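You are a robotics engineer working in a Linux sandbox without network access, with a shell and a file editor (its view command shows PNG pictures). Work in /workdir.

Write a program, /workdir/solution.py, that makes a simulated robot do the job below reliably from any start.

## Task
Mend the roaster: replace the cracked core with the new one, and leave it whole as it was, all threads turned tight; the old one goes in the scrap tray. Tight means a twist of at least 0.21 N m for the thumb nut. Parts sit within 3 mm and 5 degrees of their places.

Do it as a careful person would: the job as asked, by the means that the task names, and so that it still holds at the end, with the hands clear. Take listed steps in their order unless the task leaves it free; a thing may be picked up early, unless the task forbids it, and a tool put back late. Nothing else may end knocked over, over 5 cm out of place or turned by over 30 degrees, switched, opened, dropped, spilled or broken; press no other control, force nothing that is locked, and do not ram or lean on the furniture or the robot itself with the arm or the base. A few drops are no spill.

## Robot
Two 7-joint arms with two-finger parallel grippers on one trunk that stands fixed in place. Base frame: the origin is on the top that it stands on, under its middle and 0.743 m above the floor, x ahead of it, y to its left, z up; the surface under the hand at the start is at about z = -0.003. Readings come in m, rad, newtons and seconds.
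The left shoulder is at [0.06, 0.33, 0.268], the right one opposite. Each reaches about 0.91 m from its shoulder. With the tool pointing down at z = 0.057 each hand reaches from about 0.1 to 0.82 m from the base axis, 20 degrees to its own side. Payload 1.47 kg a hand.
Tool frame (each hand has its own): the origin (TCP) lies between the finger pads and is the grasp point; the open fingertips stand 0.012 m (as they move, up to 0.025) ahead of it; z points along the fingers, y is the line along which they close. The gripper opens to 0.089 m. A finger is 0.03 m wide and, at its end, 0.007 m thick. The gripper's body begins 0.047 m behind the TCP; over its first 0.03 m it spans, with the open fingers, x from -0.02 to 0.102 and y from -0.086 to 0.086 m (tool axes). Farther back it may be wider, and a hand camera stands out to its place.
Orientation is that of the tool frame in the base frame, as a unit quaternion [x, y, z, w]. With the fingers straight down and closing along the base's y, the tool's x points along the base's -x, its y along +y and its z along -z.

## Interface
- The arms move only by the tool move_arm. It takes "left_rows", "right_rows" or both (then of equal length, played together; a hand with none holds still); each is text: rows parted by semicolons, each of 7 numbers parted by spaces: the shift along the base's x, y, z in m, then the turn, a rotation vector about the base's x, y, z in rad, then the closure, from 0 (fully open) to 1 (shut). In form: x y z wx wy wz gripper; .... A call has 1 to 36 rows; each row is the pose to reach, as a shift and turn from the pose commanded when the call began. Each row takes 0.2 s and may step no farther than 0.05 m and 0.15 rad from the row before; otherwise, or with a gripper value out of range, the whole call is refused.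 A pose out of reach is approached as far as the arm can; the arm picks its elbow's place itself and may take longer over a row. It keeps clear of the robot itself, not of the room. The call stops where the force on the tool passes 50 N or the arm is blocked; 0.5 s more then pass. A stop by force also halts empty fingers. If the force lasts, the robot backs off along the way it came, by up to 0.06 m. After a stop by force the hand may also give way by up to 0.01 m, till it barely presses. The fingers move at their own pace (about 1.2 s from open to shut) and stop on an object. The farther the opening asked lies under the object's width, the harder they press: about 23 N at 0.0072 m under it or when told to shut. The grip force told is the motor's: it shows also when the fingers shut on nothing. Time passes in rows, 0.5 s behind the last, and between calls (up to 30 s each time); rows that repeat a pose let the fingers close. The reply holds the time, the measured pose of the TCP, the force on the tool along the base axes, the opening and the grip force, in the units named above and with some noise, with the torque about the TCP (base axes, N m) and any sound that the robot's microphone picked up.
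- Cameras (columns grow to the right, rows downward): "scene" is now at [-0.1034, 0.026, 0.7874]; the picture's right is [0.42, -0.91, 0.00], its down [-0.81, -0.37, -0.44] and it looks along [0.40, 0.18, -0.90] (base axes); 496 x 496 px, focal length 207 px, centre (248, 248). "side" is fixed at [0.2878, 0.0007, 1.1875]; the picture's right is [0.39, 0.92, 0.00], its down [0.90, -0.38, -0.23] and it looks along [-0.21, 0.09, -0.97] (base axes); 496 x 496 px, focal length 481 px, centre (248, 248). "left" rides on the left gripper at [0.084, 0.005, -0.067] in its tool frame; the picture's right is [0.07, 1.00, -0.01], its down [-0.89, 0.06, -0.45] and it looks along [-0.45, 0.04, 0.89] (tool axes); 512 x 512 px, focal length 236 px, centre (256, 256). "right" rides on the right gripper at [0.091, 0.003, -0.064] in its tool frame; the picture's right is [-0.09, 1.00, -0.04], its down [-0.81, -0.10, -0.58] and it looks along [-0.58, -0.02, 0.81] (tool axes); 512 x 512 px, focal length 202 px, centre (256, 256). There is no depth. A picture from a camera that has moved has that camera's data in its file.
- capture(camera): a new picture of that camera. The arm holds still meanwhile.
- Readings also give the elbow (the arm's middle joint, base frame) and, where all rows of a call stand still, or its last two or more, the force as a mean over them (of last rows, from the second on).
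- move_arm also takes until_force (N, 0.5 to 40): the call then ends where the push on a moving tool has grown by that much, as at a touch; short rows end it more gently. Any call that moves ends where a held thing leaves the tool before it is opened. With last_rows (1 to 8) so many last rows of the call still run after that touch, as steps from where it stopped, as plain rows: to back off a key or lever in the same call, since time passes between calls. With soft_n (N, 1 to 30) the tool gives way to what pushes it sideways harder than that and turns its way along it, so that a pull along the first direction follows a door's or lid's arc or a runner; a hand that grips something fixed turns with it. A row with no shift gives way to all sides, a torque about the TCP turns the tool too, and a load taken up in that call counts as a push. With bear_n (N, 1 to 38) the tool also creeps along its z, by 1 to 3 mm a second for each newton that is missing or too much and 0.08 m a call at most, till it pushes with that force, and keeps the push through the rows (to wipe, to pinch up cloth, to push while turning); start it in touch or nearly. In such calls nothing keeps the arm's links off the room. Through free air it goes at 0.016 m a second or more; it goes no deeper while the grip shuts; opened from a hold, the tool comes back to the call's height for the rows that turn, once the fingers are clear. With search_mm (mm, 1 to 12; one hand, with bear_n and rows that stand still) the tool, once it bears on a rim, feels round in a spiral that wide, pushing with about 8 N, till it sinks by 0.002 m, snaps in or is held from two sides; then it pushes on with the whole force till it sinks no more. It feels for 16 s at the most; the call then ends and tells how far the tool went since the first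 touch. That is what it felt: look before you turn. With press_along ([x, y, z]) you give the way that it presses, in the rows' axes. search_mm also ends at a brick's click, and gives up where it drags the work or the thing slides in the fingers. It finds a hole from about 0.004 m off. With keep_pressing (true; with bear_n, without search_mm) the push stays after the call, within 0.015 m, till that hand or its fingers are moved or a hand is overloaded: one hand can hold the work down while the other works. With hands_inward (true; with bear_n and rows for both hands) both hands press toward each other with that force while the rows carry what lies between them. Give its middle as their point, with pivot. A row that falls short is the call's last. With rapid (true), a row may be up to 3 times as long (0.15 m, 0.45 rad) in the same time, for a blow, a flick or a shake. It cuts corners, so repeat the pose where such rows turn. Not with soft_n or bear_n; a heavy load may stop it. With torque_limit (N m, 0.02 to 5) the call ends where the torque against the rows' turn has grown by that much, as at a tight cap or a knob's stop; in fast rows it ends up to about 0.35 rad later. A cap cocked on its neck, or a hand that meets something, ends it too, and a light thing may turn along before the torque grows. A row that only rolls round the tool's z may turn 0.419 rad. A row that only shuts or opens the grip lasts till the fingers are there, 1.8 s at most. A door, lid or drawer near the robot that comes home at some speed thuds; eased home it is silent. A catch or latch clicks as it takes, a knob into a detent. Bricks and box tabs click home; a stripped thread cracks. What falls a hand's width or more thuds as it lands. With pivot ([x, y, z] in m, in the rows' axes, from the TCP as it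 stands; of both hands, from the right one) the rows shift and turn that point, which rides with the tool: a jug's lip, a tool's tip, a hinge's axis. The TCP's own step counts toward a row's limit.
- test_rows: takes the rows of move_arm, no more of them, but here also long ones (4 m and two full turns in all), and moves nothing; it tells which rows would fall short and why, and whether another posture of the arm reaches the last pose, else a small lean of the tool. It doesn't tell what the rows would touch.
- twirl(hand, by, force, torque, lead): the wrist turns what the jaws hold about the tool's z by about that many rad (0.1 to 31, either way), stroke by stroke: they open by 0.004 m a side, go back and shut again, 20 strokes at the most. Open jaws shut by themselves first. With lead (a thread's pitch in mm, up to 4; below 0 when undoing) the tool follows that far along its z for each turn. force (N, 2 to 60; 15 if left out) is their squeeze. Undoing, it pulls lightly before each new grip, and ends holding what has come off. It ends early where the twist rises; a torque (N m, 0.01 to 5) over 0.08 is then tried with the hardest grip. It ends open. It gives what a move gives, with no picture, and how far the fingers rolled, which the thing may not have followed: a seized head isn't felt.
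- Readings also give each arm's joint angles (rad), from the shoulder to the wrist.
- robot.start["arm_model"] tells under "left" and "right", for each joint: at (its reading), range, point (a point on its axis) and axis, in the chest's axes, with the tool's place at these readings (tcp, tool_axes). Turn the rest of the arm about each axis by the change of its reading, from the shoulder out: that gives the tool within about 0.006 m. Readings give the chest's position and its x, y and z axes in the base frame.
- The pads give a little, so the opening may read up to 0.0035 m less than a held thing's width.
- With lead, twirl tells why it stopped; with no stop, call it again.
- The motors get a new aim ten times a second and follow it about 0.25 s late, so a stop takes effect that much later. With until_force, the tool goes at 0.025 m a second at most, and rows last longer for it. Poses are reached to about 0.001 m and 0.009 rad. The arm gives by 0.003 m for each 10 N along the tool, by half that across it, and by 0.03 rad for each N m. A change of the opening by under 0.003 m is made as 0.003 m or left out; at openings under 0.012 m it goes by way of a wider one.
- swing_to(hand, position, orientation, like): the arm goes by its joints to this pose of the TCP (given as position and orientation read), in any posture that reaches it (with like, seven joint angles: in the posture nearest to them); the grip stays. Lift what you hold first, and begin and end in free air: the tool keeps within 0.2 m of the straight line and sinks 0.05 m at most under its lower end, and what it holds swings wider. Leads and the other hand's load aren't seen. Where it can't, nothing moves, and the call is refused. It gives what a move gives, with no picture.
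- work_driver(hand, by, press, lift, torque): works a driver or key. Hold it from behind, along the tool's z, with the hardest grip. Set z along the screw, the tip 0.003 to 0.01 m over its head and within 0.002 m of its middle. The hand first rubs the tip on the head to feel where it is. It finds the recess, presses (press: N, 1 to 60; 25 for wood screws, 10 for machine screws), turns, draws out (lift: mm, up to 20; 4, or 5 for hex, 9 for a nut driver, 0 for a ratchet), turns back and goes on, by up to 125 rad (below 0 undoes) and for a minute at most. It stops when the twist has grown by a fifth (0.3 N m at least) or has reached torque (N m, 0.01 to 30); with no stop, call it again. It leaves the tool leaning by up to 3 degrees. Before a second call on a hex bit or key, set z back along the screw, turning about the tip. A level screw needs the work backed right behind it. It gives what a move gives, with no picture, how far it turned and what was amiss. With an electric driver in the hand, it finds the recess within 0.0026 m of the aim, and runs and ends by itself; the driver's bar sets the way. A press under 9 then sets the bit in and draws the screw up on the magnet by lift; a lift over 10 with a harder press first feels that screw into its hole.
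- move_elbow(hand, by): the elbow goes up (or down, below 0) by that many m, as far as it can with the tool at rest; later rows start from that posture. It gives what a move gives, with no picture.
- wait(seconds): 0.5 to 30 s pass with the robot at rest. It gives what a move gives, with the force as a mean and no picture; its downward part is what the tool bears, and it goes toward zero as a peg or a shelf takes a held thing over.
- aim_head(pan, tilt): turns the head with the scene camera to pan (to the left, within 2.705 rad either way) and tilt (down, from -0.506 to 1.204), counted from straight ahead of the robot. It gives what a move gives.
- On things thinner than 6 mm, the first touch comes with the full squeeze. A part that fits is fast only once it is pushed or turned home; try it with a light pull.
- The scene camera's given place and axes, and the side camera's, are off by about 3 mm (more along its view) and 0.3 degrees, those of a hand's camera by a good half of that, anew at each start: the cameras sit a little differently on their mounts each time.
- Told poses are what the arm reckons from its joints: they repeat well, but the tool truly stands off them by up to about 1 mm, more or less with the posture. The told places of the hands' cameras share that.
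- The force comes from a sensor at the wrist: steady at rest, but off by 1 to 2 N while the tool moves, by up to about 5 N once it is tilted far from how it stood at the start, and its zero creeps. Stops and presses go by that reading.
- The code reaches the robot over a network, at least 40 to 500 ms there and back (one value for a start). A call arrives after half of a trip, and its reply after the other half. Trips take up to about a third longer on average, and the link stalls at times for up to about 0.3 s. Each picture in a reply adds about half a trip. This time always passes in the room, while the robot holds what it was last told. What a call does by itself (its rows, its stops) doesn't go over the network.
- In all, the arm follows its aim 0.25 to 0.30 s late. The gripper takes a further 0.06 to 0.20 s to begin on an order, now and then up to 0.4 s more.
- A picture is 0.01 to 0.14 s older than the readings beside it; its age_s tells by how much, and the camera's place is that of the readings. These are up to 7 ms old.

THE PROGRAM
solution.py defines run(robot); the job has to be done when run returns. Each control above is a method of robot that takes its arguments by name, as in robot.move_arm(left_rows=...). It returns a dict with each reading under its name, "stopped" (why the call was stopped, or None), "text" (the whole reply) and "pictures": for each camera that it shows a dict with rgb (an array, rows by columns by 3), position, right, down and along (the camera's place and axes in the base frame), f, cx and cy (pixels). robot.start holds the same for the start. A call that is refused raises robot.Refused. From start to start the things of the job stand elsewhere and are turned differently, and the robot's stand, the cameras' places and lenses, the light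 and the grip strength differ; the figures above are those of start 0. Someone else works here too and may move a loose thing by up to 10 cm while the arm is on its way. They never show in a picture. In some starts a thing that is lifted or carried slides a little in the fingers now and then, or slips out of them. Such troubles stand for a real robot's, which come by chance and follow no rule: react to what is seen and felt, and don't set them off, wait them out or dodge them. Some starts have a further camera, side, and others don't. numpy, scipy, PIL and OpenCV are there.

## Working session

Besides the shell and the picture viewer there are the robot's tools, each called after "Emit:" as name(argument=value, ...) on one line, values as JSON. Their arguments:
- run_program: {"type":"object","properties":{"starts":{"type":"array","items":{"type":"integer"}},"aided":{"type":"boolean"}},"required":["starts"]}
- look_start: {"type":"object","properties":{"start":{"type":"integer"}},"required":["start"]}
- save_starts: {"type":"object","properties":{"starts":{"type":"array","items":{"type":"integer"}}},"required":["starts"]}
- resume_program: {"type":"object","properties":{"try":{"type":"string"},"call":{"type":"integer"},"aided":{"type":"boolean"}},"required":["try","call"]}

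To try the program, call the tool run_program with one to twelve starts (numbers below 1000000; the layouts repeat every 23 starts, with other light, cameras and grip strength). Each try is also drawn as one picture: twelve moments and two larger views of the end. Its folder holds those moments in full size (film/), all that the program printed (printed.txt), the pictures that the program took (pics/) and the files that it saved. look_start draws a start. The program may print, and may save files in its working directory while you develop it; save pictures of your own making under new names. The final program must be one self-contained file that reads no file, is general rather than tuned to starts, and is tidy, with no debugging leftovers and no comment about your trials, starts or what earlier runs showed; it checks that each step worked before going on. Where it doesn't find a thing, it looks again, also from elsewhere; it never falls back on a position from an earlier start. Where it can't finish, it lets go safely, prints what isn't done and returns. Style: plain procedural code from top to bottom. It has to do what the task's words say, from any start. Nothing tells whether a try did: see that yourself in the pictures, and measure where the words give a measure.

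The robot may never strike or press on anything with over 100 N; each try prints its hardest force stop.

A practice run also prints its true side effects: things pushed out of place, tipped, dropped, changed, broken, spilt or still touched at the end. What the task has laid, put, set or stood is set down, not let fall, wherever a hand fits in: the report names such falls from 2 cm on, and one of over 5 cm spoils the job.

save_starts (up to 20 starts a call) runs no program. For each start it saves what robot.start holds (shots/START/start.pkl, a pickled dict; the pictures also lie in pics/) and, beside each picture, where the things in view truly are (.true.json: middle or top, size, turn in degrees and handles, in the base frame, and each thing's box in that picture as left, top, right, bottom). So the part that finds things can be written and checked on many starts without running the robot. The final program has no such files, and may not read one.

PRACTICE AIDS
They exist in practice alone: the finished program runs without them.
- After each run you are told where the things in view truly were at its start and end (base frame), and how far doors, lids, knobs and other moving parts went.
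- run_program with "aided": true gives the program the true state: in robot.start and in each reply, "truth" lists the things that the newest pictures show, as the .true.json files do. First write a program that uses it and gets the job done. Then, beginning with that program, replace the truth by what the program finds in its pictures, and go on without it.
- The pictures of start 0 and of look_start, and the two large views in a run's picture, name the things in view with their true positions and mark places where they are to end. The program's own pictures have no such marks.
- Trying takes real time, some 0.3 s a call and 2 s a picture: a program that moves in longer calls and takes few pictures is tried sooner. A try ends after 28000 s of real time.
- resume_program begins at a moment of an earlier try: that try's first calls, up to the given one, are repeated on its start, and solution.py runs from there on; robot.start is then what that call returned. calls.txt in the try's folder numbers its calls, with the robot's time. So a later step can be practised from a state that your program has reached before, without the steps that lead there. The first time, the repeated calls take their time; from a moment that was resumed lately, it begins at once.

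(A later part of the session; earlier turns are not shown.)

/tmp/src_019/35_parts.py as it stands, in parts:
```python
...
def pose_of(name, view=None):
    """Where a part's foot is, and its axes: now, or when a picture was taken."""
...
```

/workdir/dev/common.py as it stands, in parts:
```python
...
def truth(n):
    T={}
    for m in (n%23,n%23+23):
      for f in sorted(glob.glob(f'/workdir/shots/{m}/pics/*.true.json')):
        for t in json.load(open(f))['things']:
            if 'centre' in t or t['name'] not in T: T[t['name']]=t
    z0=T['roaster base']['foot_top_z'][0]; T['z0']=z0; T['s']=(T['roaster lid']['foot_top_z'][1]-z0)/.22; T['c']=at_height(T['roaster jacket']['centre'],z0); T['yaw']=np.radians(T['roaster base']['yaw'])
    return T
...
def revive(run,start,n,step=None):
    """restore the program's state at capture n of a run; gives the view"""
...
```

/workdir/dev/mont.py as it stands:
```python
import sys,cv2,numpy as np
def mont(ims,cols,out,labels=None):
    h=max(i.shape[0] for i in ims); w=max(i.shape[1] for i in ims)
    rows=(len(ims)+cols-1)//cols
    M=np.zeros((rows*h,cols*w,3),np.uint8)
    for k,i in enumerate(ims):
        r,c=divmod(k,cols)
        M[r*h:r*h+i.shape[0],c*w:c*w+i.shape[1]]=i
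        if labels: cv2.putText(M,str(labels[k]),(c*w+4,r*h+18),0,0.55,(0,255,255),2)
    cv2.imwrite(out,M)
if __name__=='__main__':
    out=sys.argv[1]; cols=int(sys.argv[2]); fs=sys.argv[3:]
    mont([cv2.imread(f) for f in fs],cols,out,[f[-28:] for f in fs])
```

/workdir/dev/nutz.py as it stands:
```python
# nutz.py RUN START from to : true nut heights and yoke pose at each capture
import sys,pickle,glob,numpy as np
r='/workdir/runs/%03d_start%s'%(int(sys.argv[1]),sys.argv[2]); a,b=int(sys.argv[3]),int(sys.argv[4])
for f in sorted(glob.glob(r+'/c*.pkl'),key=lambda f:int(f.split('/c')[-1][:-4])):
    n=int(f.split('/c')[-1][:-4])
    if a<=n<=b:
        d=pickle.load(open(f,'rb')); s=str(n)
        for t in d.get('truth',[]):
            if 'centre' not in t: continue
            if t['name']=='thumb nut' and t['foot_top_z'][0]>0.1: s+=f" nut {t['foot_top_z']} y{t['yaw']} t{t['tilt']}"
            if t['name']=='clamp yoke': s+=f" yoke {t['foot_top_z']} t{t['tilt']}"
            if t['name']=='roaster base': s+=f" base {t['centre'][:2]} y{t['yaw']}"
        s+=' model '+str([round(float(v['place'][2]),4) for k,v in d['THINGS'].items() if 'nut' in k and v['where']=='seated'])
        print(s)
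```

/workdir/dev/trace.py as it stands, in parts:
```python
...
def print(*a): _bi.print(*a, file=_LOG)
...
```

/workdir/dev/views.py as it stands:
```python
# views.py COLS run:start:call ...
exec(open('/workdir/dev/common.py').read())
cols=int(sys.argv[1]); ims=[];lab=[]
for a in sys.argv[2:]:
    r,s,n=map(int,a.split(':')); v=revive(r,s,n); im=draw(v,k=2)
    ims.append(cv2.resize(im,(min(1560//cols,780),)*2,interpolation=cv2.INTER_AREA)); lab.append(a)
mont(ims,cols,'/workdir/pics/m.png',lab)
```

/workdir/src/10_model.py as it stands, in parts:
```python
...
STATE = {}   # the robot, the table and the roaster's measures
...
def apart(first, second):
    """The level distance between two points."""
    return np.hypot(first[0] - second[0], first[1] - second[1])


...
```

Emit:
run_program(starts=[0,1,2,3,4,5,6,7,8,9,10,11], aided=true)

```text
start 0: the program ran to its end; ended at 25 s after 15 calls; force stops 0; side effects: none; picture: runs/022_start0/film.png
truly, at the start (base frame, m): roaster base middle [0.147, 0.15, 0.088], turned -96.0 degrees; new core middle [0.096, 0.563, 0.059], turned -75.0 degrees; roaster jacket middle [0.153, 0.15, 0.108], turned -96.0 degrees; clamp yoke middle [0.153, 0.15, 0.162], turned -96.0 degrees; roaster lid middle [0.153, 0.15, 0.199], turned -96.0 degrees; thumb nut middle [0.16, 0.222, 0.176], turned -96.0 degrees; thumb nut middle [0.145, 0.077, 0.176], turned -96.0 degrees; scrap tray top [0.058, -0.176, 0.001], turned -108.0 degrees; wire basket middle [0.533, 0.542, 0.053], turned -100.0 degrees
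truly, at the end (base frame, m): roaster base middle [0.147, 0.15, 0.088], turned -96.0 degrees; new core middle [0.096, 0.563, 0.059], turned -75.0 degrees; roaster jacket middle [0.153, 0.15, 0.108], turned -96.0 degrees; clamp yoke middle [0.153, 0.15, 0.162], turned -96.0 degrees; roaster lid middle [0.153, 0.15, 0.199], turned -96.0 degrees; thumb nut middle [0.16, 0.222, 0.176], turned -96.0 degrees; thumb nut middle [0.145, 0.077, 0.176], turned -96.0 degrees; scrap tray top [0.058, -0.176, 0.001], turned -108.0 degrees

start 1: the program ran to its end; ended at 21 s after 13 calls; force stops 0; side effects: none; picture: runs/022_start1/film.png
truly, at the start (base frame, m): roaster base middle [0.039, 0.17, 0.079], turned 88.0 degrees; new core middle [0.091, -0.233, 0.051], turned 100.0 degrees; roaster jacket middle [0.034, 0.17, 0.097], turned 88.0 degrees; clamp yoke middle [0.034, 0.17, 0.149], turned 88.0 degrees; roaster lid middle [0.034, 0.17, 0.184], turned 88.0 degrees; thumb nut middle [0.032, 0.101, 0.162], turned 88.0 degrees; thumb nut middle [0.036, 0.239, 0.162], turned 88.0 degrees; scrap tray top [0.032, 0.492, -0.003], turned 96.0 degrees
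truly, at the end (base frame, m): roaster base middle [0.039, 0.17, 0.079], turned 88.0 degrees; new core middle [0.091, -0.233, 0.051], turned 100.0 degrees; roaster jacket middle [0.034, 0.17, 0.097], turned 88.0 degrees; clamp yoke middle [0.034, 0.17, 0.149], turned 88.0 degrees; roaster lid middle [0.034, 0.17, 0.184], turned 88.0 degrees; thumb nut middle [0.032, 0.101, 0.162], turned 88.0 degrees; thumb nut middle [0.036, 0.239, 0.162], turned 88.0 degrees; scrap tray top [0.032, 0.492, -0.003], turned 96.0 degrees; leaflet middle [-0.229, 0.099, 0.129], turned 100.0 degrees; scrap tray middle [0.032, 0.492, 0.008], turned 96.0 degrees

start 2: the program ran to its end; ended at 14 s after 8 calls; force stops 0; side effects: none; picture: runs/022_start2/film.png
truly, at the start (base frame, m): roaster base middle [0.173, -0.145, 0.084], turned -78.0 degrees; new core middle [-0.011, 0.139, 0.056], turned -69.0 degrees; roaster jacket middle [0.179, -0.144, 0.103], turned -78.0 degrees; clamp yoke middle [0.179, -0.144, 0.155], turned -78.0 degrees; roaster lid middle [0.179, -0.144, 0.19], turned -78.0 degrees; thumb nut middle [0.164, -0.075, 0.168], turned -78.0 degrees; thumb nut middle [0.194, -0.212, 0.168], turned -78.0 degrees; scrap tray top [0.215, -0.467, 0.001], turned -89.0 degrees; leaflet middle [0.413, -0.057, 0.119], turned -71.0 degrees
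truly, at the end (base frame, m): roaster base middle [0.173, -0.145, 0.084], turned -78.0 degrees; new core middle [-0.011, 0.139, 0.056], turned -69.0 degrees; roaster jacket middle [0.179, -0.144, 0.103], turned -78.0 degrees; clamp yoke middle [0.179, -0.144, 0.155], turned -78.0 degrees; roaster lid middle [0.179, -0.144, 0.19], turned -78.0 degrees; thumb nut middle [0.164, -0.075, 0.168], turned -78.0 degrees; thumb nut middle [0.194, -0.212, 0.168], turned -78.0 degrees; scrap tray top [0.215, -0.467, 0.001], turned -89.0 degrees; leaflet middle [0.413, -0.057, 0.119], turned -71.0 degrees; scrap tray middle [0.215, -0.467, 0.013], turned -89.0 degrees

start 3: the program ran to its end; ended at 29 s after 17 calls; force stops 0; side effects: none; picture: runs/022_start3/film.png
truly, at the start (base frame, m): roaster base middle [0.187, -0.129, 0.091], turned -65.0 degrees; new core middle [0.052, 0.123, 0.061], turned -75.0 degrees; roaster jacket middle [0.193, -0.127, 0.111], turned -65.0 degrees; clamp yoke middle [0.193, -0.127, 0.167], turned -65.0 degrees; roaster lid middle [0.193, -0.127, 0.205], turned -65.0 degrees; thumb nut middle [0.16, -0.059, 0.181], turned -65.0 degrees; thumb nut middle [0.225, -0.194, 0.181], turned -65.0 degrees; scrap tray top [0.157, -0.508, 0.001], turned -80.0 degrees; leaflet middle [0.451, -0.252, 0.122], turned -97.0 degrees; scrap tray middle [0.157, -0.508, 0.011], turned -80.0 degrees
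truly, at the end (base frame, m): roaster base middle [0.187, -0.129, 0.091], turned -65.0 degrees; new core middle [0.052, 0.123, 0.061], turned -75.0 degrees; roaster jacket middle [0.193, -0.127, 0.111], turned -65.0 degrees; clamp yoke middle [0.193, -0.127, 0.167], turned -65.0 degrees; roaster lid middle [0.193, -0.127, 0.205], turned -65.0 degrees; thumb nut middle [0.16, -0.059, 0.181], turned -65.0 degrees; thumb nut middle [0.225, -0.194, 0.181], turned -65.0 degrees; scrap tray top [0.157, -0.508, 0.001], turned -80.0 degrees; scrap tray middle [0.157, -0.508, 0.011], turned -80.0 degrees; wire basket middle [0.492, 0.238, 0.061], turned -105.0 degrees; leaflet middle [0.451, -0.252, 0.122], turned -97.0 degrees

start 4: the program ran to its end; ended at 13 s after 8 calls; force stops 0; side effects: none; picture: runs/022_start4/film.png
truly, at the start (base frame, m): roaster base middle [0.176, -0.102, 0.086], turned -81.0 degrees; new core middle [0.105, 0.211, 0.056], turned -91.0 degrees; roaster jacket middle [0.182, -0.101, 0.106], turned -81.0 degrees; clamp yoke middle [0.182, -0.101, 0.162], turned -81.0 degrees; roaster lid middle [0.182, -0.101, 0.199], turned -81.0 degrees; thumb nut middle [0.17, -0.027, 0.176], turned -81.0 degrees; thumb nut middle [0.193, -0.174, 0.176], turned -81.0 degrees; leaflet middle [0.463, -0.097, 0.129], turned -92.0 degrees
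truly, at the end (base frame, m): roaster base middle [0.176, -0.102, 0.086], turned -81.0 degrees; new core middle [0.105, 0.211, 0.056], turned -91.0 degrees; roaster jacket middle [0.182, -0.101, 0.106], turned -81.0 degrees; clamp yoke middle [0.182, -0.101, 0.162], turned -81.0 degrees; roaster lid middle [0.182, -0.101, 0.199], turned -81.0 degrees; thumb nut middle [0.17, -0.027, 0.176], turned -81.0 degrees; thumb nut middle [0.193, -0.174, 0.176], turned -81.0 degrees; scrap tray top [0.153, -0.509, -0.002], turned -103.0 degrees; leaflet middle [0.463, -0.097, 0.129], turned -92.0 degrees; scrap tray middle [0.153, -0.509, 0.009], turned -103.0 degrees

start 5: the program ran to its end; ended at 20 s after 10 calls; force stops 0; side effects: none; picture: runs/022_start5/film.png
truly, at the start (base frame, m): roaster base middle [0.113, -0.139, 0.081], turned -86.0 degrees; new core middle [0.167, 0.149, 0.054], turned -41.0 degrees; roaster jacket middle [0.118, -0.139, 0.1], turned -86.0 degrees; clamp yoke middle [0.118, -0.139, 0.153], turned -86.0 degrees; roaster lid middle [0.118, -0.139, 0.187], turned -86.0 degrees; thumb nut middle [0.113, -0.069, 0.165], turned -86.0 degrees; thumb nut middle [0.123, -0.208, 0.165], turned -86.0 degrees; scrap tray top [0.252, -0.493, -0.001], turned -80.0 degrees; leaflet middle [0.515, -0.052, 0.129], turned -79.0 degrees
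truly, at the end (base frame, m): roaster base middle [0.113, -0.139, 0.081], turned -86.0 degrees; new core middle [0.167, 0.149, 0.054], turned -41.0 degrees; roaster jacket middle [0.118, -0.139, 0.1], turned -86.0 degrees; clamp yoke middle [0.118, -0.139, 0.153], turned -86.0 degrees; roaster lid middle [0.118, -0.139, 0.187], turned -86.0 degrees; thumb nut middle [0.113, -0.069, 0.165], turned -86.0 degrees; thumb nut middle [0.123, -0.208, 0.165], turned -86.0 degrees; scrap tray top [0.252, -0.493, -0.001], turned -80.0 degrees; scrap tray middle [0.252, -0.493, 0.01], turned -80.0 degrees; leaflet middle [0.515, -0.052, 0.129], turned -79.0 degrees

start 6: the program ran to its end; ended at 47 s after 25 calls; force stops 0; side effects: none; picture: runs/022_start6/film.png
truly, at the start (base frame, m): roaster base middle [0.189, 0.13, 0.079], turned -83.0 degrees; new core middle [0.179, 0.522, 0.051], turned -91.0 degrees; roaster jacket middle [0.195, 0.131, 0.098], turned -83.0 degrees; clamp yoke middle [0.195, 0.131, 0.151], turned -83.0 degrees; roaster lid middle [0.195, 0.131, 0.186], turned -83.0 degrees; thumb nut middle [0.186, 0.201, 0.163], turned -83.0 degrees; thumb nut middle [0.204, 0.061, 0.163], turned -83.0 degrees; scrap tray top [0.178, -0.165, -0.005], turned -98.0 degrees; leaflet middle [0.51, 0.136, 0.125], turned -102.0 degrees; wire basket middle [0.545, 0.638, 0.047], turned -89.0 degrees
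truly, at the end (base frame, m): roaster base middle [0.189, 0.13, 0.079], turned -83.0 degrees; new core middle [0.179, 0.522, 0.051], turned -91.0 degrees; roaster jacket middle [0.195, 0.131, 0.098], turned -83.0 degrees; clamp yoke middle [0.195, 0.131, 0.151], turned -83.0 degrees; roaster lid middle [0.195, 0.131, 0.186], turned -83.0 degrees; thumb nut middle [0.186, 0.201, 0.163], turned -83.0 degrees; thumb nut middle [0.204, 0.061, 0.163], turned -83.0 degrees; scrap tray top [0.178, -0.165, -0.005], turned -98.0 degrees; leaflet middle [0.51, 0.136, 0.125], turned -102.0 degrees; scrap tray middle [0.178, -0.165, 0.006], turned -98.0 degrees; wire basket middle [0.545, 0.638, 0.047], turned -89.0 degrees

start 7: the program ran to its end; ended at 25 s after 16 calls; force stops 0; side effects: none; picture: runs/022_start7/film.png
truly, at the start (base frame, m): roaster base middle [0.19, -0.113, 0.092], turned -72.0 degrees; new core middle [0.054, 0.166, 0.06], turned -109.0 degrees; roaster jacket middle [0.196, -0.111, 0.114], turned -72.0 degrees; clamp yoke middle [0.196, -0.111, 0.173], turned -72.0 degrees; roaster lid middle [0.196, -0.111, 0.213], turned -72.0 degrees; thumb nut middle [0.172, -0.035, 0.188], turned -72.0 degrees; thumb nut middle [0.22, -0.187, 0.188], turned -72.0 degrees; scrap tray top [0.184, -0.518, -0.003], turned -71.0 degrees; leaflet middle [0.482, -0.132, 0.125], turned -91.0 degrees
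truly, at the end (base frame, m): roaster base middle [0.19, -0.113, 0.092], turned -72.0 degrees; new core middle [0.054, 0.166, 0.06], turned -109.0 degrees; roaster jacket middle [0.196, -0.111, 0.114], turned -72.0 degrees; clamp yoke middle [0.196, -0.111, 0.173], turned -72.0 degrees; roaster lid middle [0.196, -0.111, 0.213], turned -72.0 degrees; thumb nut middle [0.172, -0.035, 0.188], turned -72.0 degrees; thumb nut middle [0.22, -0.187, 0.188], turned -72.0 degrees; scrap tray top [0.184, -0.518, -0.003], turned -71.0 degrees; scrap tray middle [0.184, -0.518, 0.009], turned -71.0 degrees; leaflet middle [0.482, -0.132, 0.125], turned -91.0 degrees

start 8: the program ran to its end; ended at 13 s after 8 calls; force stops 0; side effects: none; picture: runs/022_start8/film.png
truly, at the start (base frame, m): roaster base middle [0.173, 0.16, 0.082], turned -99.0 degrees; new core middle [0.273, 0.468, 0.054], turned -72.0 degrees; roaster jacket middle [0.179, 0.159, 0.101], turned -99.0 degrees; clamp yoke middle [0.179, 0.159, 0.155], turned -99.0 degrees; roaster lid middle [0.179, 0.159, 0.191], turned -99.0 degrees; thumb nut middle [0.19, 0.23, 0.168], turned -99.0 degrees; thumb nut middle [0.168, 0.089, 0.168], turned -99.0 degrees; scrap tray top [0.134, -0.18, -0.003], turned -117.0 degrees; leaflet middle [0.39, 0.016, 0.126], turned -100.0 degrees; wire basket middle [0.611, 0.508, 0.057], turned -86.0 degrees
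truly, at the end (base frame, m): roaster base middle [0.173, 0.16, 0.082], turned -99.0 degrees; new core middle [0.273, 0.468, 0.054], turned -72.0 degrees; roaster jacket middle [0.179, 0.159, 0.101], turned -99.0 degrees; clamp yoke middle [0.179, 0.159, 0.155], turned -99.0 degrees; roaster lid middle [0.179, 0.159, 0.191], turned -99.0 degrees; thumb nut middle [0.19, 0.23, 0.168], turned -99.0 degrees; thumb nut middle [0.168, 0.089, 0.168], turned -99.0 degrees; scrap tray top [0.134, -0.18, -0.003], turned -117.0 degrees; leaflet middle [0.39, 0.016, 0.126], turned -100.0 degrees; scrap tray middle [0.134, -0.18, 0.009], turned -117.0 degrees

start 9: the program ran to its end; ended at 13 s after 8 calls; force stops 0; side effects: none; picture: runs/022_start9/film.png
truly, at the start (base frame, m): roaster base middle [0.15, -0.15, 0.087], turned -73.0 degrees; new core middle [0.042, 0.188, 0.058], turned -93.0 degrees; roaster jacket middle [0.156, -0.148, 0.107], turned -73.0 degrees; clamp yoke middle [0.156, -0.148, 0.162], turned -73.0 degrees; roaster lid middle [0.156, -0.148, 0.198], turned -73.0 degrees; thumb nut middle [0.134, -0.078, 0.175], turned -73.0 degrees; thumb nut middle [0.178, -0.218, 0.175], turned -73.0 degrees; scrap tray top [0.235, -0.477, 0.0], turned -96.0 degrees; leaflet middle [0.443, -0.205, 0.13], turned -89.0 degrees; scrap tray middle [0.235, -0.477, 0.012], turned -96.0 degrees
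truly, at the end (base frame, m): roaster base middle [0.15, -0.15, 0.087], turned -73.0 degrees; new core middle [0.042, 0.188, 0.058], turned -93.0 degrees; roaster jacket middle [0.156, -0.148, 0.107], turned -73.0 degrees; clamp yoke middle [0.156, -0.148, 0.162], turned -73.0 degrees; roaster lid middle [0.156, -0.148, 0.198], turned -73.0 degrees; thumb nut middle [0.134, -0.078, 0.175], turned -73.0 degrees; thumb nut middle [0.178, -0.218, 0.175], turned -73.0 degrees; scrap tray top [0.235, -0.477, 0.0], turned -96.0 degrees; leaflet middle [0.443, -0.205, 0.13], turned -89.0 degrees; scrap tray middle [0.235, -0.477, 0.012], turned -96.0 degrees

start 10: the program ran to its end; ended at 29 s after 16 calls; force stops 0; side effects: none; picture: runs/022_start10/film.png
truly, at the start (base frame, m): roaster base middle [0.224, 0.136, 0.093], turned -75.0 degrees; new core middle [0.177, 0.573, 0.063], turned -95.0 degrees; roaster jacket middle [0.23, 0.138, 0.113], turned -75.0 degrees; clamp yoke middle [0.23, 0.138, 0.169], turned -75.0 degrees; roaster lid middle [0.23, 0.138, 0.207], turned -75.0 degrees; thumb nut middle [0.211, 0.211, 0.183], turned -75.0 degrees; thumb nut middle [0.249, 0.065, 0.183], turned -75.0 degrees; scrap tray top [0.174, -0.168, 0.003], turned -109.0 degrees; leaflet middle [0.502, 0.209, 0.122], turned -104.0 degrees
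truly, at the end (base frame, m): roaster base middle [0.224, 0.136, 0.093], turned -75.0 degrees; new core middle [0.177, 0.573, 0.063], turned -95.0 degrees; roaster jacket middle [0.23, 0.138, 0.113], turned -75.0 degrees; clamp yoke middle [0.23, 0.138, 0.169], turned -75.0 degrees; roaster lid middle [0.23, 0.138, 0.207], turned -75.0 degrees; thumb nut middle [0.211, 0.211, 0.183], turned -75.0 degrees; thumb nut middle [0.249, 0.065, 0.183], turned -75.0 degrees; scrap tray top [0.174, -0.168, 0.003], turned -109.0 degrees; leaflet middle [0.502, 0.209, 0.122], turned -104.0 degrees; scrap tray middle [0.174, -0.168, 0.015], turned -109.0 degrees

start 11: the program ran to its end; ended at 42 s after 26 calls; force stops 0; side effects: none; picture: runs/022_start11/film.png
truly, at the start (base frame, m): roaster base middle [0.168, -0.117, 0.087], turned -81.0 degrees; new core middle [0.02, 0.17, 0.056], turned -105.0 degrees; roaster jacket middle [0.174, -0.116, 0.108], turned -81.0 degrees; clamp yoke middle [0.174, -0.116, 0.165], turned -81.0 degrees; roaster lid middle [0.174, -0.116, 0.203], turned -81.0 degrees; thumb nut middle [0.162, -0.04, 0.179], turned -81.0 degrees; thumb nut middle [0.186, -0.192, 0.179], turned -81.0 degrees; scrap tray top [0.083, -0.517, -0.005], turned -91.0 degrees; leaflet middle [0.451, -0.188, 0.131], turned -102.0 degrees
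truly, at the end (base frame, m): roaster base middle [0.168, -0.117, 0.087], turned -81.0 degrees; new core middle [0.02, 0.17, 0.056], turned -105.0 degrees; roaster jacket middle [0.174, -0.116, 0.108], turned -81.0 degrees; clamp yoke middle [0.174, -0.116, 0.165], turned -81.0 degrees; roaster lid middle [0.174, -0.116, 0.203], turned -81.0 degrees; thumb nut middle [0.162, -0.04, 0.179], turned -81.0 degrees; thumb nut middle [0.186, -0.192, 0.179], turned -81.0 degrees; scrap tray top [0.083, -0.517, -0.005], turned -91.0 degrees; scrap tray middle [0.083, -0.517, 0.006], turned -91.0 degrees
```

Emit:
run_program(starts=[12,13,14,15,16,17,18,19,20,21,22], aided=true)

```text
start 12: the program ran to its end; ended at 12 s after 8 calls; force stops 0; side effects: none; picture: runs/023_start12/film.png
truly, at the start (base frame, m): roaster base middle [0.201, -0.105, 0.093], turned -60.0 degrees; new core middle [0.092, 0.145, 0.061], turned -135.0 degrees; roaster jacket middle [0.206, -0.102, 0.114], turned -60.0 degrees; clamp yoke middle [0.206, -0.102, 0.174], turned -60.0 degrees; roaster lid middle [0.206, -0.102, 0.214], turned -60.0 degrees; thumb nut middle [0.167, -0.033, 0.188], turned -60.0 degrees; thumb nut middle [0.246, -0.171, 0.188], turned -60.0 degrees; scrap tray top [0.14, -0.494, -0.002], turned -91.0 degrees; leaflet middle [0.484, -0.097, 0.131], turned -85.0 degrees; scrap tray middle [0.14, -0.494, 0.009], turned -91.0 degrees
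truly, at the end (base frame, m): roaster base middle [0.201, -0.105, 0.093], turned -60.0 degrees; new core middle [0.092, 0.145, 0.061], turned -135.0 degrees; roaster jacket middle [0.206, -0.102, 0.114], turned -60.0 degrees; clamp yoke middle [0.206, -0.102, 0.174], turned -60.0 degrees; roaster lid middle [0.206, -0.102, 0.214], turned -60.0 degrees; thumb nut middle [0.167, -0.033, 0.188], turned -60.0 degrees; thumb nut middle [0.246, -0.171, 0.188], turned -60.0 degrees; scrap tray top [0.14, -0.494, -0.002], turned -91.0 degrees; leaflet middle [0.484, -0.097, 0.131], turned -85.0 degrees; scrap tray middle [0.14, -0.494, 0.009], turned -91.0 degrees

start 13: the program ran to its end; ended at 20 s after 12 calls; force stops 0; side effects: none; picture: runs/023_start13/film.png
truly, at the start (base frame, m): roaster base middle [0.172, -0.162, 0.091], turned -107.0 degrees; new core middle [0.004, 0.176, 0.06], turned -44.0 degrees; roaster jacket middle [0.178, -0.164, 0.112], turned -107.0 degrees; clamp yoke middle [0.178, -0.164, 0.17], turned -107.0 degrees; roaster lid middle [0.178, -0.164, 0.209], turned -107.0 degrees; thumb nut middle [0.2, -0.09, 0.184], turned -107.0 degrees; thumb nut middle [0.156, -0.238, 0.184], turned -107.0 degrees; scrap tray top [0.126, -0.533, -0.001], turned -89.0 degrees; leaflet middle [0.444, -0.108, 0.123], turned -101.0 degrees; scrap tray middle [0.126, -0.533, 0.009], turned -89.0 degrees
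truly, at the end (base frame, m): roaster base middle [0.172, -0.162, 0.091], turned -107.0 degrees; new core middle [0.004, 0.176, 0.06], turned -44.0 degrees; roaster jacket middle [0.178, -0.164, 0.112], turned -107.0 degrees; clamp yoke middle [0.178, -0.164, 0.17], turned -107.0 degrees; roaster lid middle [0.178, -0.164, 0.209], turned -107.0 degrees; thumb nut middle [0.2, -0.09, 0.184], turned -107.0 degrees; thumb nut middle [0.156, -0.238, 0.184], turned -107.0 degrees; scrap tray top [0.126, -0.533, -0.001], turned -89.0 degrees; leaflet middle [0.444, -0.108, 0.123], turned -101.0 degrees; scrap tray middle [0.126, -0.533, 0.009], turned -89.0 degrees

start 14: the program ran to its end; ended at 31 s after 16 calls; force stops 0; side effects: none; picture: runs/023_start14/film.png
truly, at the start (base frame, m): roaster base middle [0.227, -0.127, 0.093], turned -65.0 degrees; new core middle [0.114, 0.192, 0.062], turned -125.0 degrees; roaster jacket middle [0.232, -0.125, 0.113], turned -65.0 degrees; clamp yoke middle [0.232, -0.125, 0.17], turned -65.0 degrees; roaster lid middle [0.232, -0.125, 0.208], turned -65.0 degrees; thumb nut middle [0.2, -0.056, 0.184], turned -65.0 degrees; thumb nut middle [0.265, -0.193, 0.184], turned -65.0 degrees; scrap tray top [0.18, -0.532, 0.002], turned -72.0 degrees; leaflet middle [0.483, -0.16, 0.13], turned -95.0 degrees; scrap tray middle [0.18, -0.532, 0.012], turned -72.0 degrees
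truly, at the end (base frame, m): roaster base middle [0.227, -0.127, 0.093], turned -65.0 degrees; new core middle [0.114, 0.192, 0.062], turned -125.0 degrees; roaster jacket middle [0.232, -0.125, 0.113], turned -65.0 degrees; clamp yoke middle [0.232, -0.125, 0.17], turned -65.0 degrees; roaster lid middle [0.232, -0.125, 0.208], turned -65.0 degrees; thumb nut middle [0.2, -0.056, 0.184], turned -65.0 degrees; thumb nut middle [0.265, -0.193, 0.184], turned -65.0 degrees; scrap tray top [0.18, -0.532, 0.002], turned -72.0 degrees; scrap tray middle [0.18, -0.532, 0.012], turned -72.0 degrees; leaflet middle [0.483, -0.16, 0.13], turned -95.0 degrees

start 15: the program ran to its end; ended at 13 s after 8 calls; force stops 0; side effects: none; picture: runs/023_start15/film.png
truly, at the start (base frame, m): roaster base middle [0.147, -0.131, 0.081], turned -83.0 degrees; new core middle [0.142, 0.175, 0.053], turned -111.0 degrees; roaster jacket middle [0.153, -0.13, 0.1], turned -83.0 degrees; clamp yoke middle [0.153, -0.13, 0.153], turned -83.0 degrees; roaster lid middle [0.153, -0.13, 0.188], turned -83.0 degrees; thumb nut middle [0.145, -0.06, 0.166], turned -83.0 degrees; thumb nut middle [0.161, -0.2, 0.166], turned -83.0 degrees; scrap tray top [0.147, -0.546, -0.002], turned -76.0 degrees; leaflet middle [0.399, -0.298, 0.132], turned -88.0 degrees
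truly, at the end (base frame, m): roaster base middle [0.147, -0.131, 0.081], turned -83.0 degrees; new core middle [0.142, 0.175, 0.053], turned -111.0 degrees; roaster jacket middle [0.153, -0.13, 0.1], turned -83.0 degrees; clamp yoke middle [0.153, -0.13, 0.153], turned -83.0 degrees; roaster lid middle [0.153, -0.13, 0.188], turned -83.0 degrees; thumb nut middle [0.145, -0.06, 0.166], turned -83.0 degrees; thumb nut middle [0.161, -0.2, 0.166], turned -83.0 degrees; scrap tray top [0.147, -0.546, -0.002], turned -76.0 degrees; leaflet middle [0.399, -0.298, 0.132], turned -88.0 degrees; scrap tray middle [0.147, -0.546, 0.009], turned -76.0 degrees

start 16: the program ran to its end; ended at 22 s after 15 calls; force stops 0; side effects: none; picture: runs/023_start16/film.png
truly, at the start (base frame, m): roaster base middle [0.245, 0.204, 0.09], turned -135.0 degrees; new core middle [0.275, 0.465, 0.059], turned -72.0 degrees; roaster jacket middle [0.249, 0.2, 0.111], turned -135.0 degrees; clamp yoke middle [0.249, 0.2, 0.169], turned -135.0 degrees; roaster lid middle [0.249, 0.2, 0.207], turned -135.0 degrees; thumb nut middle [0.304, 0.255, 0.183], turned -135.0 degrees; thumb nut middle [0.195, 0.145, 0.183], turned -135.0 degrees; scrap tray top [0.173, -0.162, -0.002], turned -90.0 degrees; wire basket middle [0.574, 0.585, 0.055], turned -95.0 degrees; leaflet middle [0.485, 0.168, 0.117], turned -91.0 degrees; scrap tray middle [0.173, -0.162, 0.01], turned -90.0 degrees
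truly, at the end (base frame, m): roaster base middle [0.245, 0.204, 0.09], turned -135.0 degrees; new core middle [0.275, 0.465, 0.059], turned -72.0 degrees; roaster jacket middle [0.249, 0.2, 0.111], turned -135.0 degrees; clamp yoke middle [0.249, 0.2, 0.169], turned -135.0 degrees; roaster lid middle [0.249, 0.2, 0.207], turned -135.0 degrees; thumb nut middle [0.304, 0.255, 0.183], turned -135.0 degrees; thumb nut middle [0.195, 0.145, 0.183], turned -135.0 degrees; scrap tray top [0.173, -0.162, -0.002], turned -90.0 degrees; scrap tray middle [0.173, -0.162, 0.01], turned -90.0 degrees

start 17: the program ran to its end; ended at 14 s after 8 calls; force stops 0; side effects: none; picture: runs/023_start17/film.png
truly, at the start (base frame, m): roaster base middle [0.108, -0.156, 0.079], turned -106.0 degrees; new core middle [0.152, 0.2, 0.051], turned -59.0 degrees; roaster jacket middle [0.114, -0.158, 0.098], turned -106.0 degrees; clamp yoke middle [0.114, -0.158, 0.151], turned -106.0 degrees; roaster lid middle [0.114, -0.158, 0.185], turned -106.0 degrees; thumb nut middle [0.133, -0.091, 0.163], turned -106.0 degrees; thumb nut middle [0.095, -0.225, 0.163], turned -106.0 degrees; scrap tray top [0.038, -0.561, -0.004], turned -85.0 degrees; leaflet middle [0.363, -0.212, 0.12], turned -107.0 degrees; scrap tray middle [0.038, -0.561, 0.007], turned -85.0 degrees; wire basket middle [0.46, 0.145, 0.048], turned -83.0 degrees
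truly, at the end (base frame, m): roaster base middle [0.108, -0.156, 0.079], turned -106.0 degrees; new core middle [0.152, 0.2, 0.051], turned -59.0 degrees; roaster jacket middle [0.114, -0.158, 0.098], turned -106.0 degrees; clamp yoke middle [0.114, -0.158, 0.151], turned -106.0 degrees; roaster lid middle [0.114, -0.158, 0.185], turned -106.0 degrees; thumb nut middle [0.133, -0.091, 0.163], turned -106.0 degrees; thumb nut middle [0.095, -0.225, 0.163], turned -106.0 degrees; scrap tray top [0.038, -0.561, -0.004], turned -85.0 degrees; leaflet middle [0.363, -0.212, 0.12], turned -107.0 degrees

start 18: the program ran to its end; ended at 23 s after 12 calls; force stops 0; side effects: none; picture: runs/023_start18/film.png
truly, at the start (base frame, m): roaster base middle [0.161, -0.084, 0.079], turned -93.0 degrees; new core middle [0.003, 0.145, 0.051], turned -42.0 degrees; roaster jacket middle [0.167, -0.084, 0.098], turned -93.0 degrees; clamp yoke middle [0.167, -0.084, 0.152], turned -93.0 degrees; roaster lid middle [0.167, -0.084, 0.187], turned -93.0 degrees; thumb nut middle [0.171, -0.013, 0.164], turned -93.0 degrees; thumb nut middle [0.163, -0.155, 0.164], turned -93.0 degrees; scrap tray top [0.158, -0.485, -0.005], turned -89.0 degrees; leaflet middle [0.488, -0.264, 0.117], turned -98.0 degrees; wire basket middle [0.444, 0.278, 0.055], turned -62.0 degrees
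truly, at the end (base frame, m): roaster base middle [0.161, -0.084, 0.079], turned -93.0 degrees; new core middle [0.003, 0.145, 0.051], turned -42.0 degrees; roaster jacket middle [0.167, -0.084, 0.098], turned -93.0 degrees; clamp yoke middle [0.167, -0.084, 0.152], turned -93.0 degrees; roaster lid middle [0.167, -0.084, 0.187], turned -93.0 degrees; thumb nut middle [0.171, -0.013, 0.164], turned -93.0 degrees; thumb nut middle [0.163, -0.155, 0.164], turned -93.0 degrees; scrap tray top [0.158, -0.485, -0.005], turned -89.0 degrees; leaflet middle [0.488, -0.264, 0.117], turned -98.0 degrees; scrap tray middle [0.158, -0.485, 0.005], turned -89.0 degrees

start 19: the program ran to its end; ended at 28 s after 16 calls; force stops 0; side effects: none; picture: runs/023_start19/film.png
truly, at the start (base frame, m): roaster base middle [0.185, -0.119, 0.081], turned -107.0 degrees; new core middle [0.039, 0.171, 0.053], turned -131.0 degrees; roaster jacket middle [0.19, -0.121, 0.1], turned -107.0 degrees; clamp yoke middle [0.19, -0.121, 0.153], turned -107.0 degrees; roaster lid middle [0.19, -0.121, 0.188], turned -107.0 degrees; thumb nut middle [0.21, -0.053, 0.166], turned -107.0 degrees; thumb nut middle [0.17, -0.188, 0.166], turned -107.0 degrees; scrap tray top [0.156, -0.528, -0.002], turned -75.0 degrees; leaflet middle [0.467, -0.215, 0.129], turned -78.0 degrees; scrap tray middle [0.156, -0.528, 0.008], turned -75.0 degrees
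truly, at the end (base frame, m): roaster base middle [0.185, -0.119, 0.081], turned -107.0 degrees; new core middle [0.039, 0.171, 0.053], turned -131.0 degrees; roaster jacket middle [0.19, -0.121, 0.1], turned -107.0 degrees; clamp yoke middle [0.19, -0.121, 0.153], turned -107.0 degrees; roaster lid middle [0.19, -0.121, 0.188], turned -107.0 degrees; thumb nut middle [0.21, -0.053, 0.166], turned -107.0 degrees; thumb nut middle [0.17, -0.188, 0.166], turned -107.0 degrees; scrap tray top [0.156, -0.528, -0.002], turned -75.0 degrees; scrap tray middle [0.156, -0.528, 0.008], turned -75.0 degrees; leaflet middle [0.467, -0.215, 0.129], turned -78.0 degrees

start 20: the program ran to its end; ended at 29 s after 17 calls; force stops 0; side effects: none; picture: runs/023_start20/film.png
truly, at the start (base frame, m): roaster base middle [0.18, 0.146, 0.085], turned -85.0 degrees; roaster jacket middle [0.185, 0.147, 0.104], turned -85.0 degrees; clamp yoke middle [0.185, 0.147, 0.156], turned -85.0 degrees; roaster lid middle [0.185, 0.147, 0.19], turned -85.0 degrees; thumb nut middle [0.179, 0.216, 0.168], turned -85.0 degrees; thumb nut middle [0.191, 0.078, 0.168], turned -85.0 degrees; scrap tray top [0.203, -0.19, 0.003], turned -101.0 degrees; leaflet middle [0.494, 0.109, 0.136], turned -105.0 degrees; wire basket middle [0.531, 0.622, 0.058], turned -94.0 degrees
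truly, at the end (base frame, m): roaster base middle [0.18, 0.146, 0.085], turned -85.0 degrees; new core middle [0.137, 0.46, 0.058], turned -90.0 degrees; roaster jacket middle [0.185, 0.147, 0.104], turned -85.0 degrees; clamp yoke middle [0.185, 0.147, 0.156], turned -85.0 degrees; roaster lid middle [0.185, 0.147, 0.19], turned -85.0 degrees; thumb nut middle [0.179, 0.216, 0.168], turned -85.0 degrees; thumb nut middle [0.191, 0.078, 0.168], turned -85.0 degrees; scrap tray top [0.203, -0.19, 0.003], turned -101.0 degrees; leaflet middle [0.494, 0.109, 0.136], turned -105.0 degrees; scrap tray middle [0.203, -0.19, 0.015], turned -101.0 degrees

start 21: the program ran to its end; ended at 35 s after 22 calls; force stops 0; side effects: none; picture: runs/023_start21/film.png
truly, at the start (base frame, m): roaster base middle [0.104, -0.157, 0.085], turned 84.0 degrees; new core middle [0.135, -0.451, 0.058], turned 118.0 degrees; roaster jacket middle [0.098, -0.156, 0.104], turned 84.0 degrees; clamp yoke middle [0.098, -0.156, 0.156], turned 84.0 degrees; roaster lid middle [0.098, -0.156, 0.191], turned 84.0 degrees; thumb nut middle [0.091, -0.226, 0.169], turned 84.0 degrees; thumb nut middle [0.105, -0.087, 0.169], turned 84.0 degrees; scrap tray top [0.058, 0.184, 0.003], turned 99.0 degrees
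truly, at the end (base frame, m): roaster base middle [0.104, -0.157, 0.085], turned 84.0 degrees; new core middle [0.135, -0.451, 0.058], turned 118.0 degrees; roaster jacket middle [0.098, -0.156, 0.104], turned 84.0 degrees; clamp yoke middle [0.098, -0.156, 0.156], turned 84.0 degrees; roaster lid middle [0.098, -0.156, 0.191], turned 84.0 degrees; thumb nut middle [0.091, -0.226, 0.169], turned 84.0 degrees; thumb nut middle [0.105, -0.087, 0.169], turned 84.0 degrees; scrap tray top [0.058, 0.184, 0.003], turned 99.0 degrees; leaflet middle [-0.251, -0.187, 0.138], turned 79.0 degrees; scrap tray middle [0.058, 0.184, 0.013], turned 99.0 degrees

start 22: the program ran to its end; ended at 27 s after 17 calls; force stops 0; side effects: none; picture: runs/023_start22/film.png
truly, at the start (base frame, m): roaster base middle [0.219, -0.112, 0.087], turned -46.0 degrees; new core middle [0.146, 0.097, 0.059], turned -77.0 degrees; roaster jacket middle [0.223, -0.108, 0.106], turned -46.0 degrees; clamp yoke middle [0.223, -0.108, 0.159], turned -46.0 degrees; roaster lid middle [0.223, -0.108, 0.195], turned -46.0 degrees; thumb nut middle [0.174, -0.057, 0.172], turned -46.0 degrees; thumb nut middle [0.272, -0.159, 0.172], turned -46.0 degrees; scrap tray top [0.266, -0.541, 0.003], turned -74.0 degrees; leaflet middle [0.512, -0.207, 0.124], turned -91.0 degrees; scrap tray middle [0.266, -0.541, 0.015], turned -74.0 degrees
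truly, at the end (base frame, m): roaster base middle [0.219, -0.112, 0.087], turned -46.0 degrees; new core middle [0.146, 0.097, 0.059], turned -77.0 degrees; roaster jacket middle [0.223, -0.108, 0.106], turned -46.0 degrees; clamp yoke middle [0.223, -0.108, 0.159], turned -46.0 degrees; roaster lid middle [0.223, -0.108, 0.195], turned -46.0 degrees; thumb nut middle [0.174, -0.057, 0.172], turned -46.0 degrees; thumb nut middle [0.272, -0.159, 0.172], turned -46.0 degrees; scrap tray top [0.266, -0.541, 0.003], turned -74.0 degrees; scrap tray middle [0.266, -0.541, 0.015], turned -74.0 degrees; wire basket middle [0.474, 0.312, 0.059], turned -81.0 degrees; leaflet middle [0.512, -0.207, 0.124], turned -91.0 degrees
```

```bash
cd /workdir && python3 dev/nutz.py 19 2 370 450 | cut -c1-140 | sed 's/base.*yoke/yoke/' | head -16; cat > dev/t_survey.py <<'E'
exec(open('/workdir/dev/common.py').read())
for s in range(23):
    revive(22+(s>11),s,0,0); T=truth(s)
    print(s,'base',((pose_of('base')[0]-T['c'])*1000).round(1),'sc',round(STATE['scale']-T['s'],3),'core',round(apart(pose_of('new core')[0],T['new core']['centre'])*1000) if 'new core' in T else None,'tray',round(apart(STATE['tray'],T['scrap tray'].get('centre') or T['scrap tray']['top'])*1000))
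E
python3 dev/t_survey.py | sed 's/  */ /g' | paste - -
```

```text
377 yoke [0.15, 0.16] t0 nut [0.222, 0.237] y161.0 t0 model []
380 yoke [0.15, 0.16] t0 nut [0.194, 0.209] y161.0 t0 model []
389 yoke [0.15, 0.16] t0 nut [0.166, 0.181] y-138.0 t0 model [0.1656]
394 yoke [0.15, 0.16] t0 nut [0.165, 0.18] y-78.0 t0 model [0.1645]
399 yoke [0.15, 0.16] t0 nut [0.164, 0.179] y-18.0 t0 model [0.1637]
404 yoke [0.15, 0.16] t0 nut [0.163, 0.178] y43.0 t0 model [0.1631]
409 yoke [0.15, 0.16] t0 nut [0.162, 0.178] y103.0 t0 model [0.1624]
414 yoke [0.15, 0.16] t0 nut [0.162, 0.177] y163.0 t0 model [0.1615]
419 yoke [0.15, 0.16] t0 nut [0.161, 0.176] y-135.0 t0 model [0.1606]
429 yoke [0.15, 0.16] t0 nut [0.161, 0.176] y-158.0 t0 model [0.1608]
434 yoke [0.149, 0.166] t2 nut [0.16, 0.175] y-100.0 t0 model [0.1596]
444 yoke [0.149, 0.167] t3 nut [0.16, 0.175] y-124.0 t0 model [0.1596]
449 yoke [0.147, 0.173] t5 nut [0.16, 0.175] y124.0 t0 model [0.1594]
0 base [-0.5 -0.7 0.8] sc -0.001 core 1 tray 11	
Traceback (most recent call last):
  File "/workdir/dev/t_survey.py", line 3, in <module>
    revive(22+(s>11),s,0,0); T=truth(s)
    ~~~~~~^^^^^^^^^^^^^^^^^
  File "<string>", line 85, in revive
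FileNotFoundError: [Errno 2] No such file or directory: '/workdir/runs/022_start1/step00.pkl'
```

```bash
cd /workdir && sed -i 's/^    revive(22+(s>11),s,0,0); /    if not glob.glob("runs\/02[23]_start%d\/step00.pkl"%s): print(s,"none"); continue\n    revive(22+(s>11),s,0,0); /' dev/t_survey.py; python3 dev/t_survey.py | sed 's/  */ /g' | paste - -; grep -l "Setback\|CRASH\|leant" runs/02[23]_*/log.txt; grep -v captu runs/022_start1/log.txt | cut -c1-150 | head -22; python3 dev/views.py 3 22:1:2 22:1:$(grep captu runs/022_start1/log.txt | sed -n 2p | cut -d' ' -f1 | tr -d '#') 22:1:13
```

```text
0 base [-0.5 -0.7 0.8] sc -0.001 core 1 tray 11	1 none
2 base [ 0.1 -0.2 1.1] sc -0.004 core 2 tray 6	3 base [-0.8 0.6 -0.4] sc 0.006 core 4 tray 2
runs/022_start1/log.txt
#1 1.6 aim_h r [0.3272,-0.3301,0.3576] y3.14 F[0.1,-0.1,0.] Mz0.0 g0.0888/0 pan=0.0 tilt=1.2  
   find base True [0.0323,0.1686,-0.0051] true [0.039, 0.17] 88.0 z2.9
   find new core False  
   find new core False  
  plan right None room 0.025
#3 8.9 swing l cpu5.4 [0.4662,0.6225,0.3033] y3.01 F[-0.2,0.3,-0.7] Mz0.0 g0.0888/0 q[-1.49,0.12,0.92,1.73,-0.1,1.34,2.46] dq0.09   
#4 10.6 swing l [0.276,0.8183,0.3035] y3.03 F[-0.3,0.3,-0.2] Mz0.01 g0.0888/0 q[-2.21,0.87,1.68,1.53,-0.87,1.68,2.43] dq0.07   
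#5 13.8 swing r [0.0321,0.0978,0.2701] y0.79 F[0.1,0.,0.] Mz0.0 g0.0888/0 q[0.98,-0.2,0.61,2.09,0.12,1.22,0.75] dq0.02   
#7 15.4 move_ r [-0.0384,0.1691,0.2701] y0.78 F[0.,-0.3,-0.1] Mz-0.01 g0.0888/0   
   fit base+ seated 0.74 d[1.6,1.5,-2.] true [0.039, 0.17] 88.0 z0.9
   fit base+ seated 0.76 d[-0.,-0.,-0.3] true [0.039, 0.17] 88.0 z0.6
   find new core False  
   find new core False  
   find new core False  
  plan right None room 0.025
#10 19.5 swing r cpu2.1 [0.0031,0.1045,0.2696] y0.39 F[-0.2,0.,-0.1] Mz0.0 g0.0888/0 q[0.97,-0.17,0.68,2.07,0.12,1.21,1.22] dq0.03   
#12 21.1 move_ r [-0.0356,0.198,0.2701] y0.39 F[-0.1,0.5,0.2] Mz-0.01 g0.0888/0   
   find new core False  
   find new core False  
  plan right None room 0.015
== CRASH Traceback (most recent call last):
  File "solution.py", line 2084, in runTraceback (most recent call last):
  File "/workdir/dev/t_survey.py", line 5, in <module>
    print(s,'base',((pose_of('base')[0]-T['c'])*1000).round(1),'sc',round(STATE['scale']-T['s'],3),'core',round(apart(pose_of('new core')[0],T['new core']['centre'])*1000) if 'new core' in T else None,'tray',round(apart(STATE['tray'],T['scrap tray'].get('centre') or T['scrap tray']['top'])*1000))
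                                                                                                                                                                                                                                          ~^^^^^^^^^^^^^^
KeyError: 'scrap tray'
```

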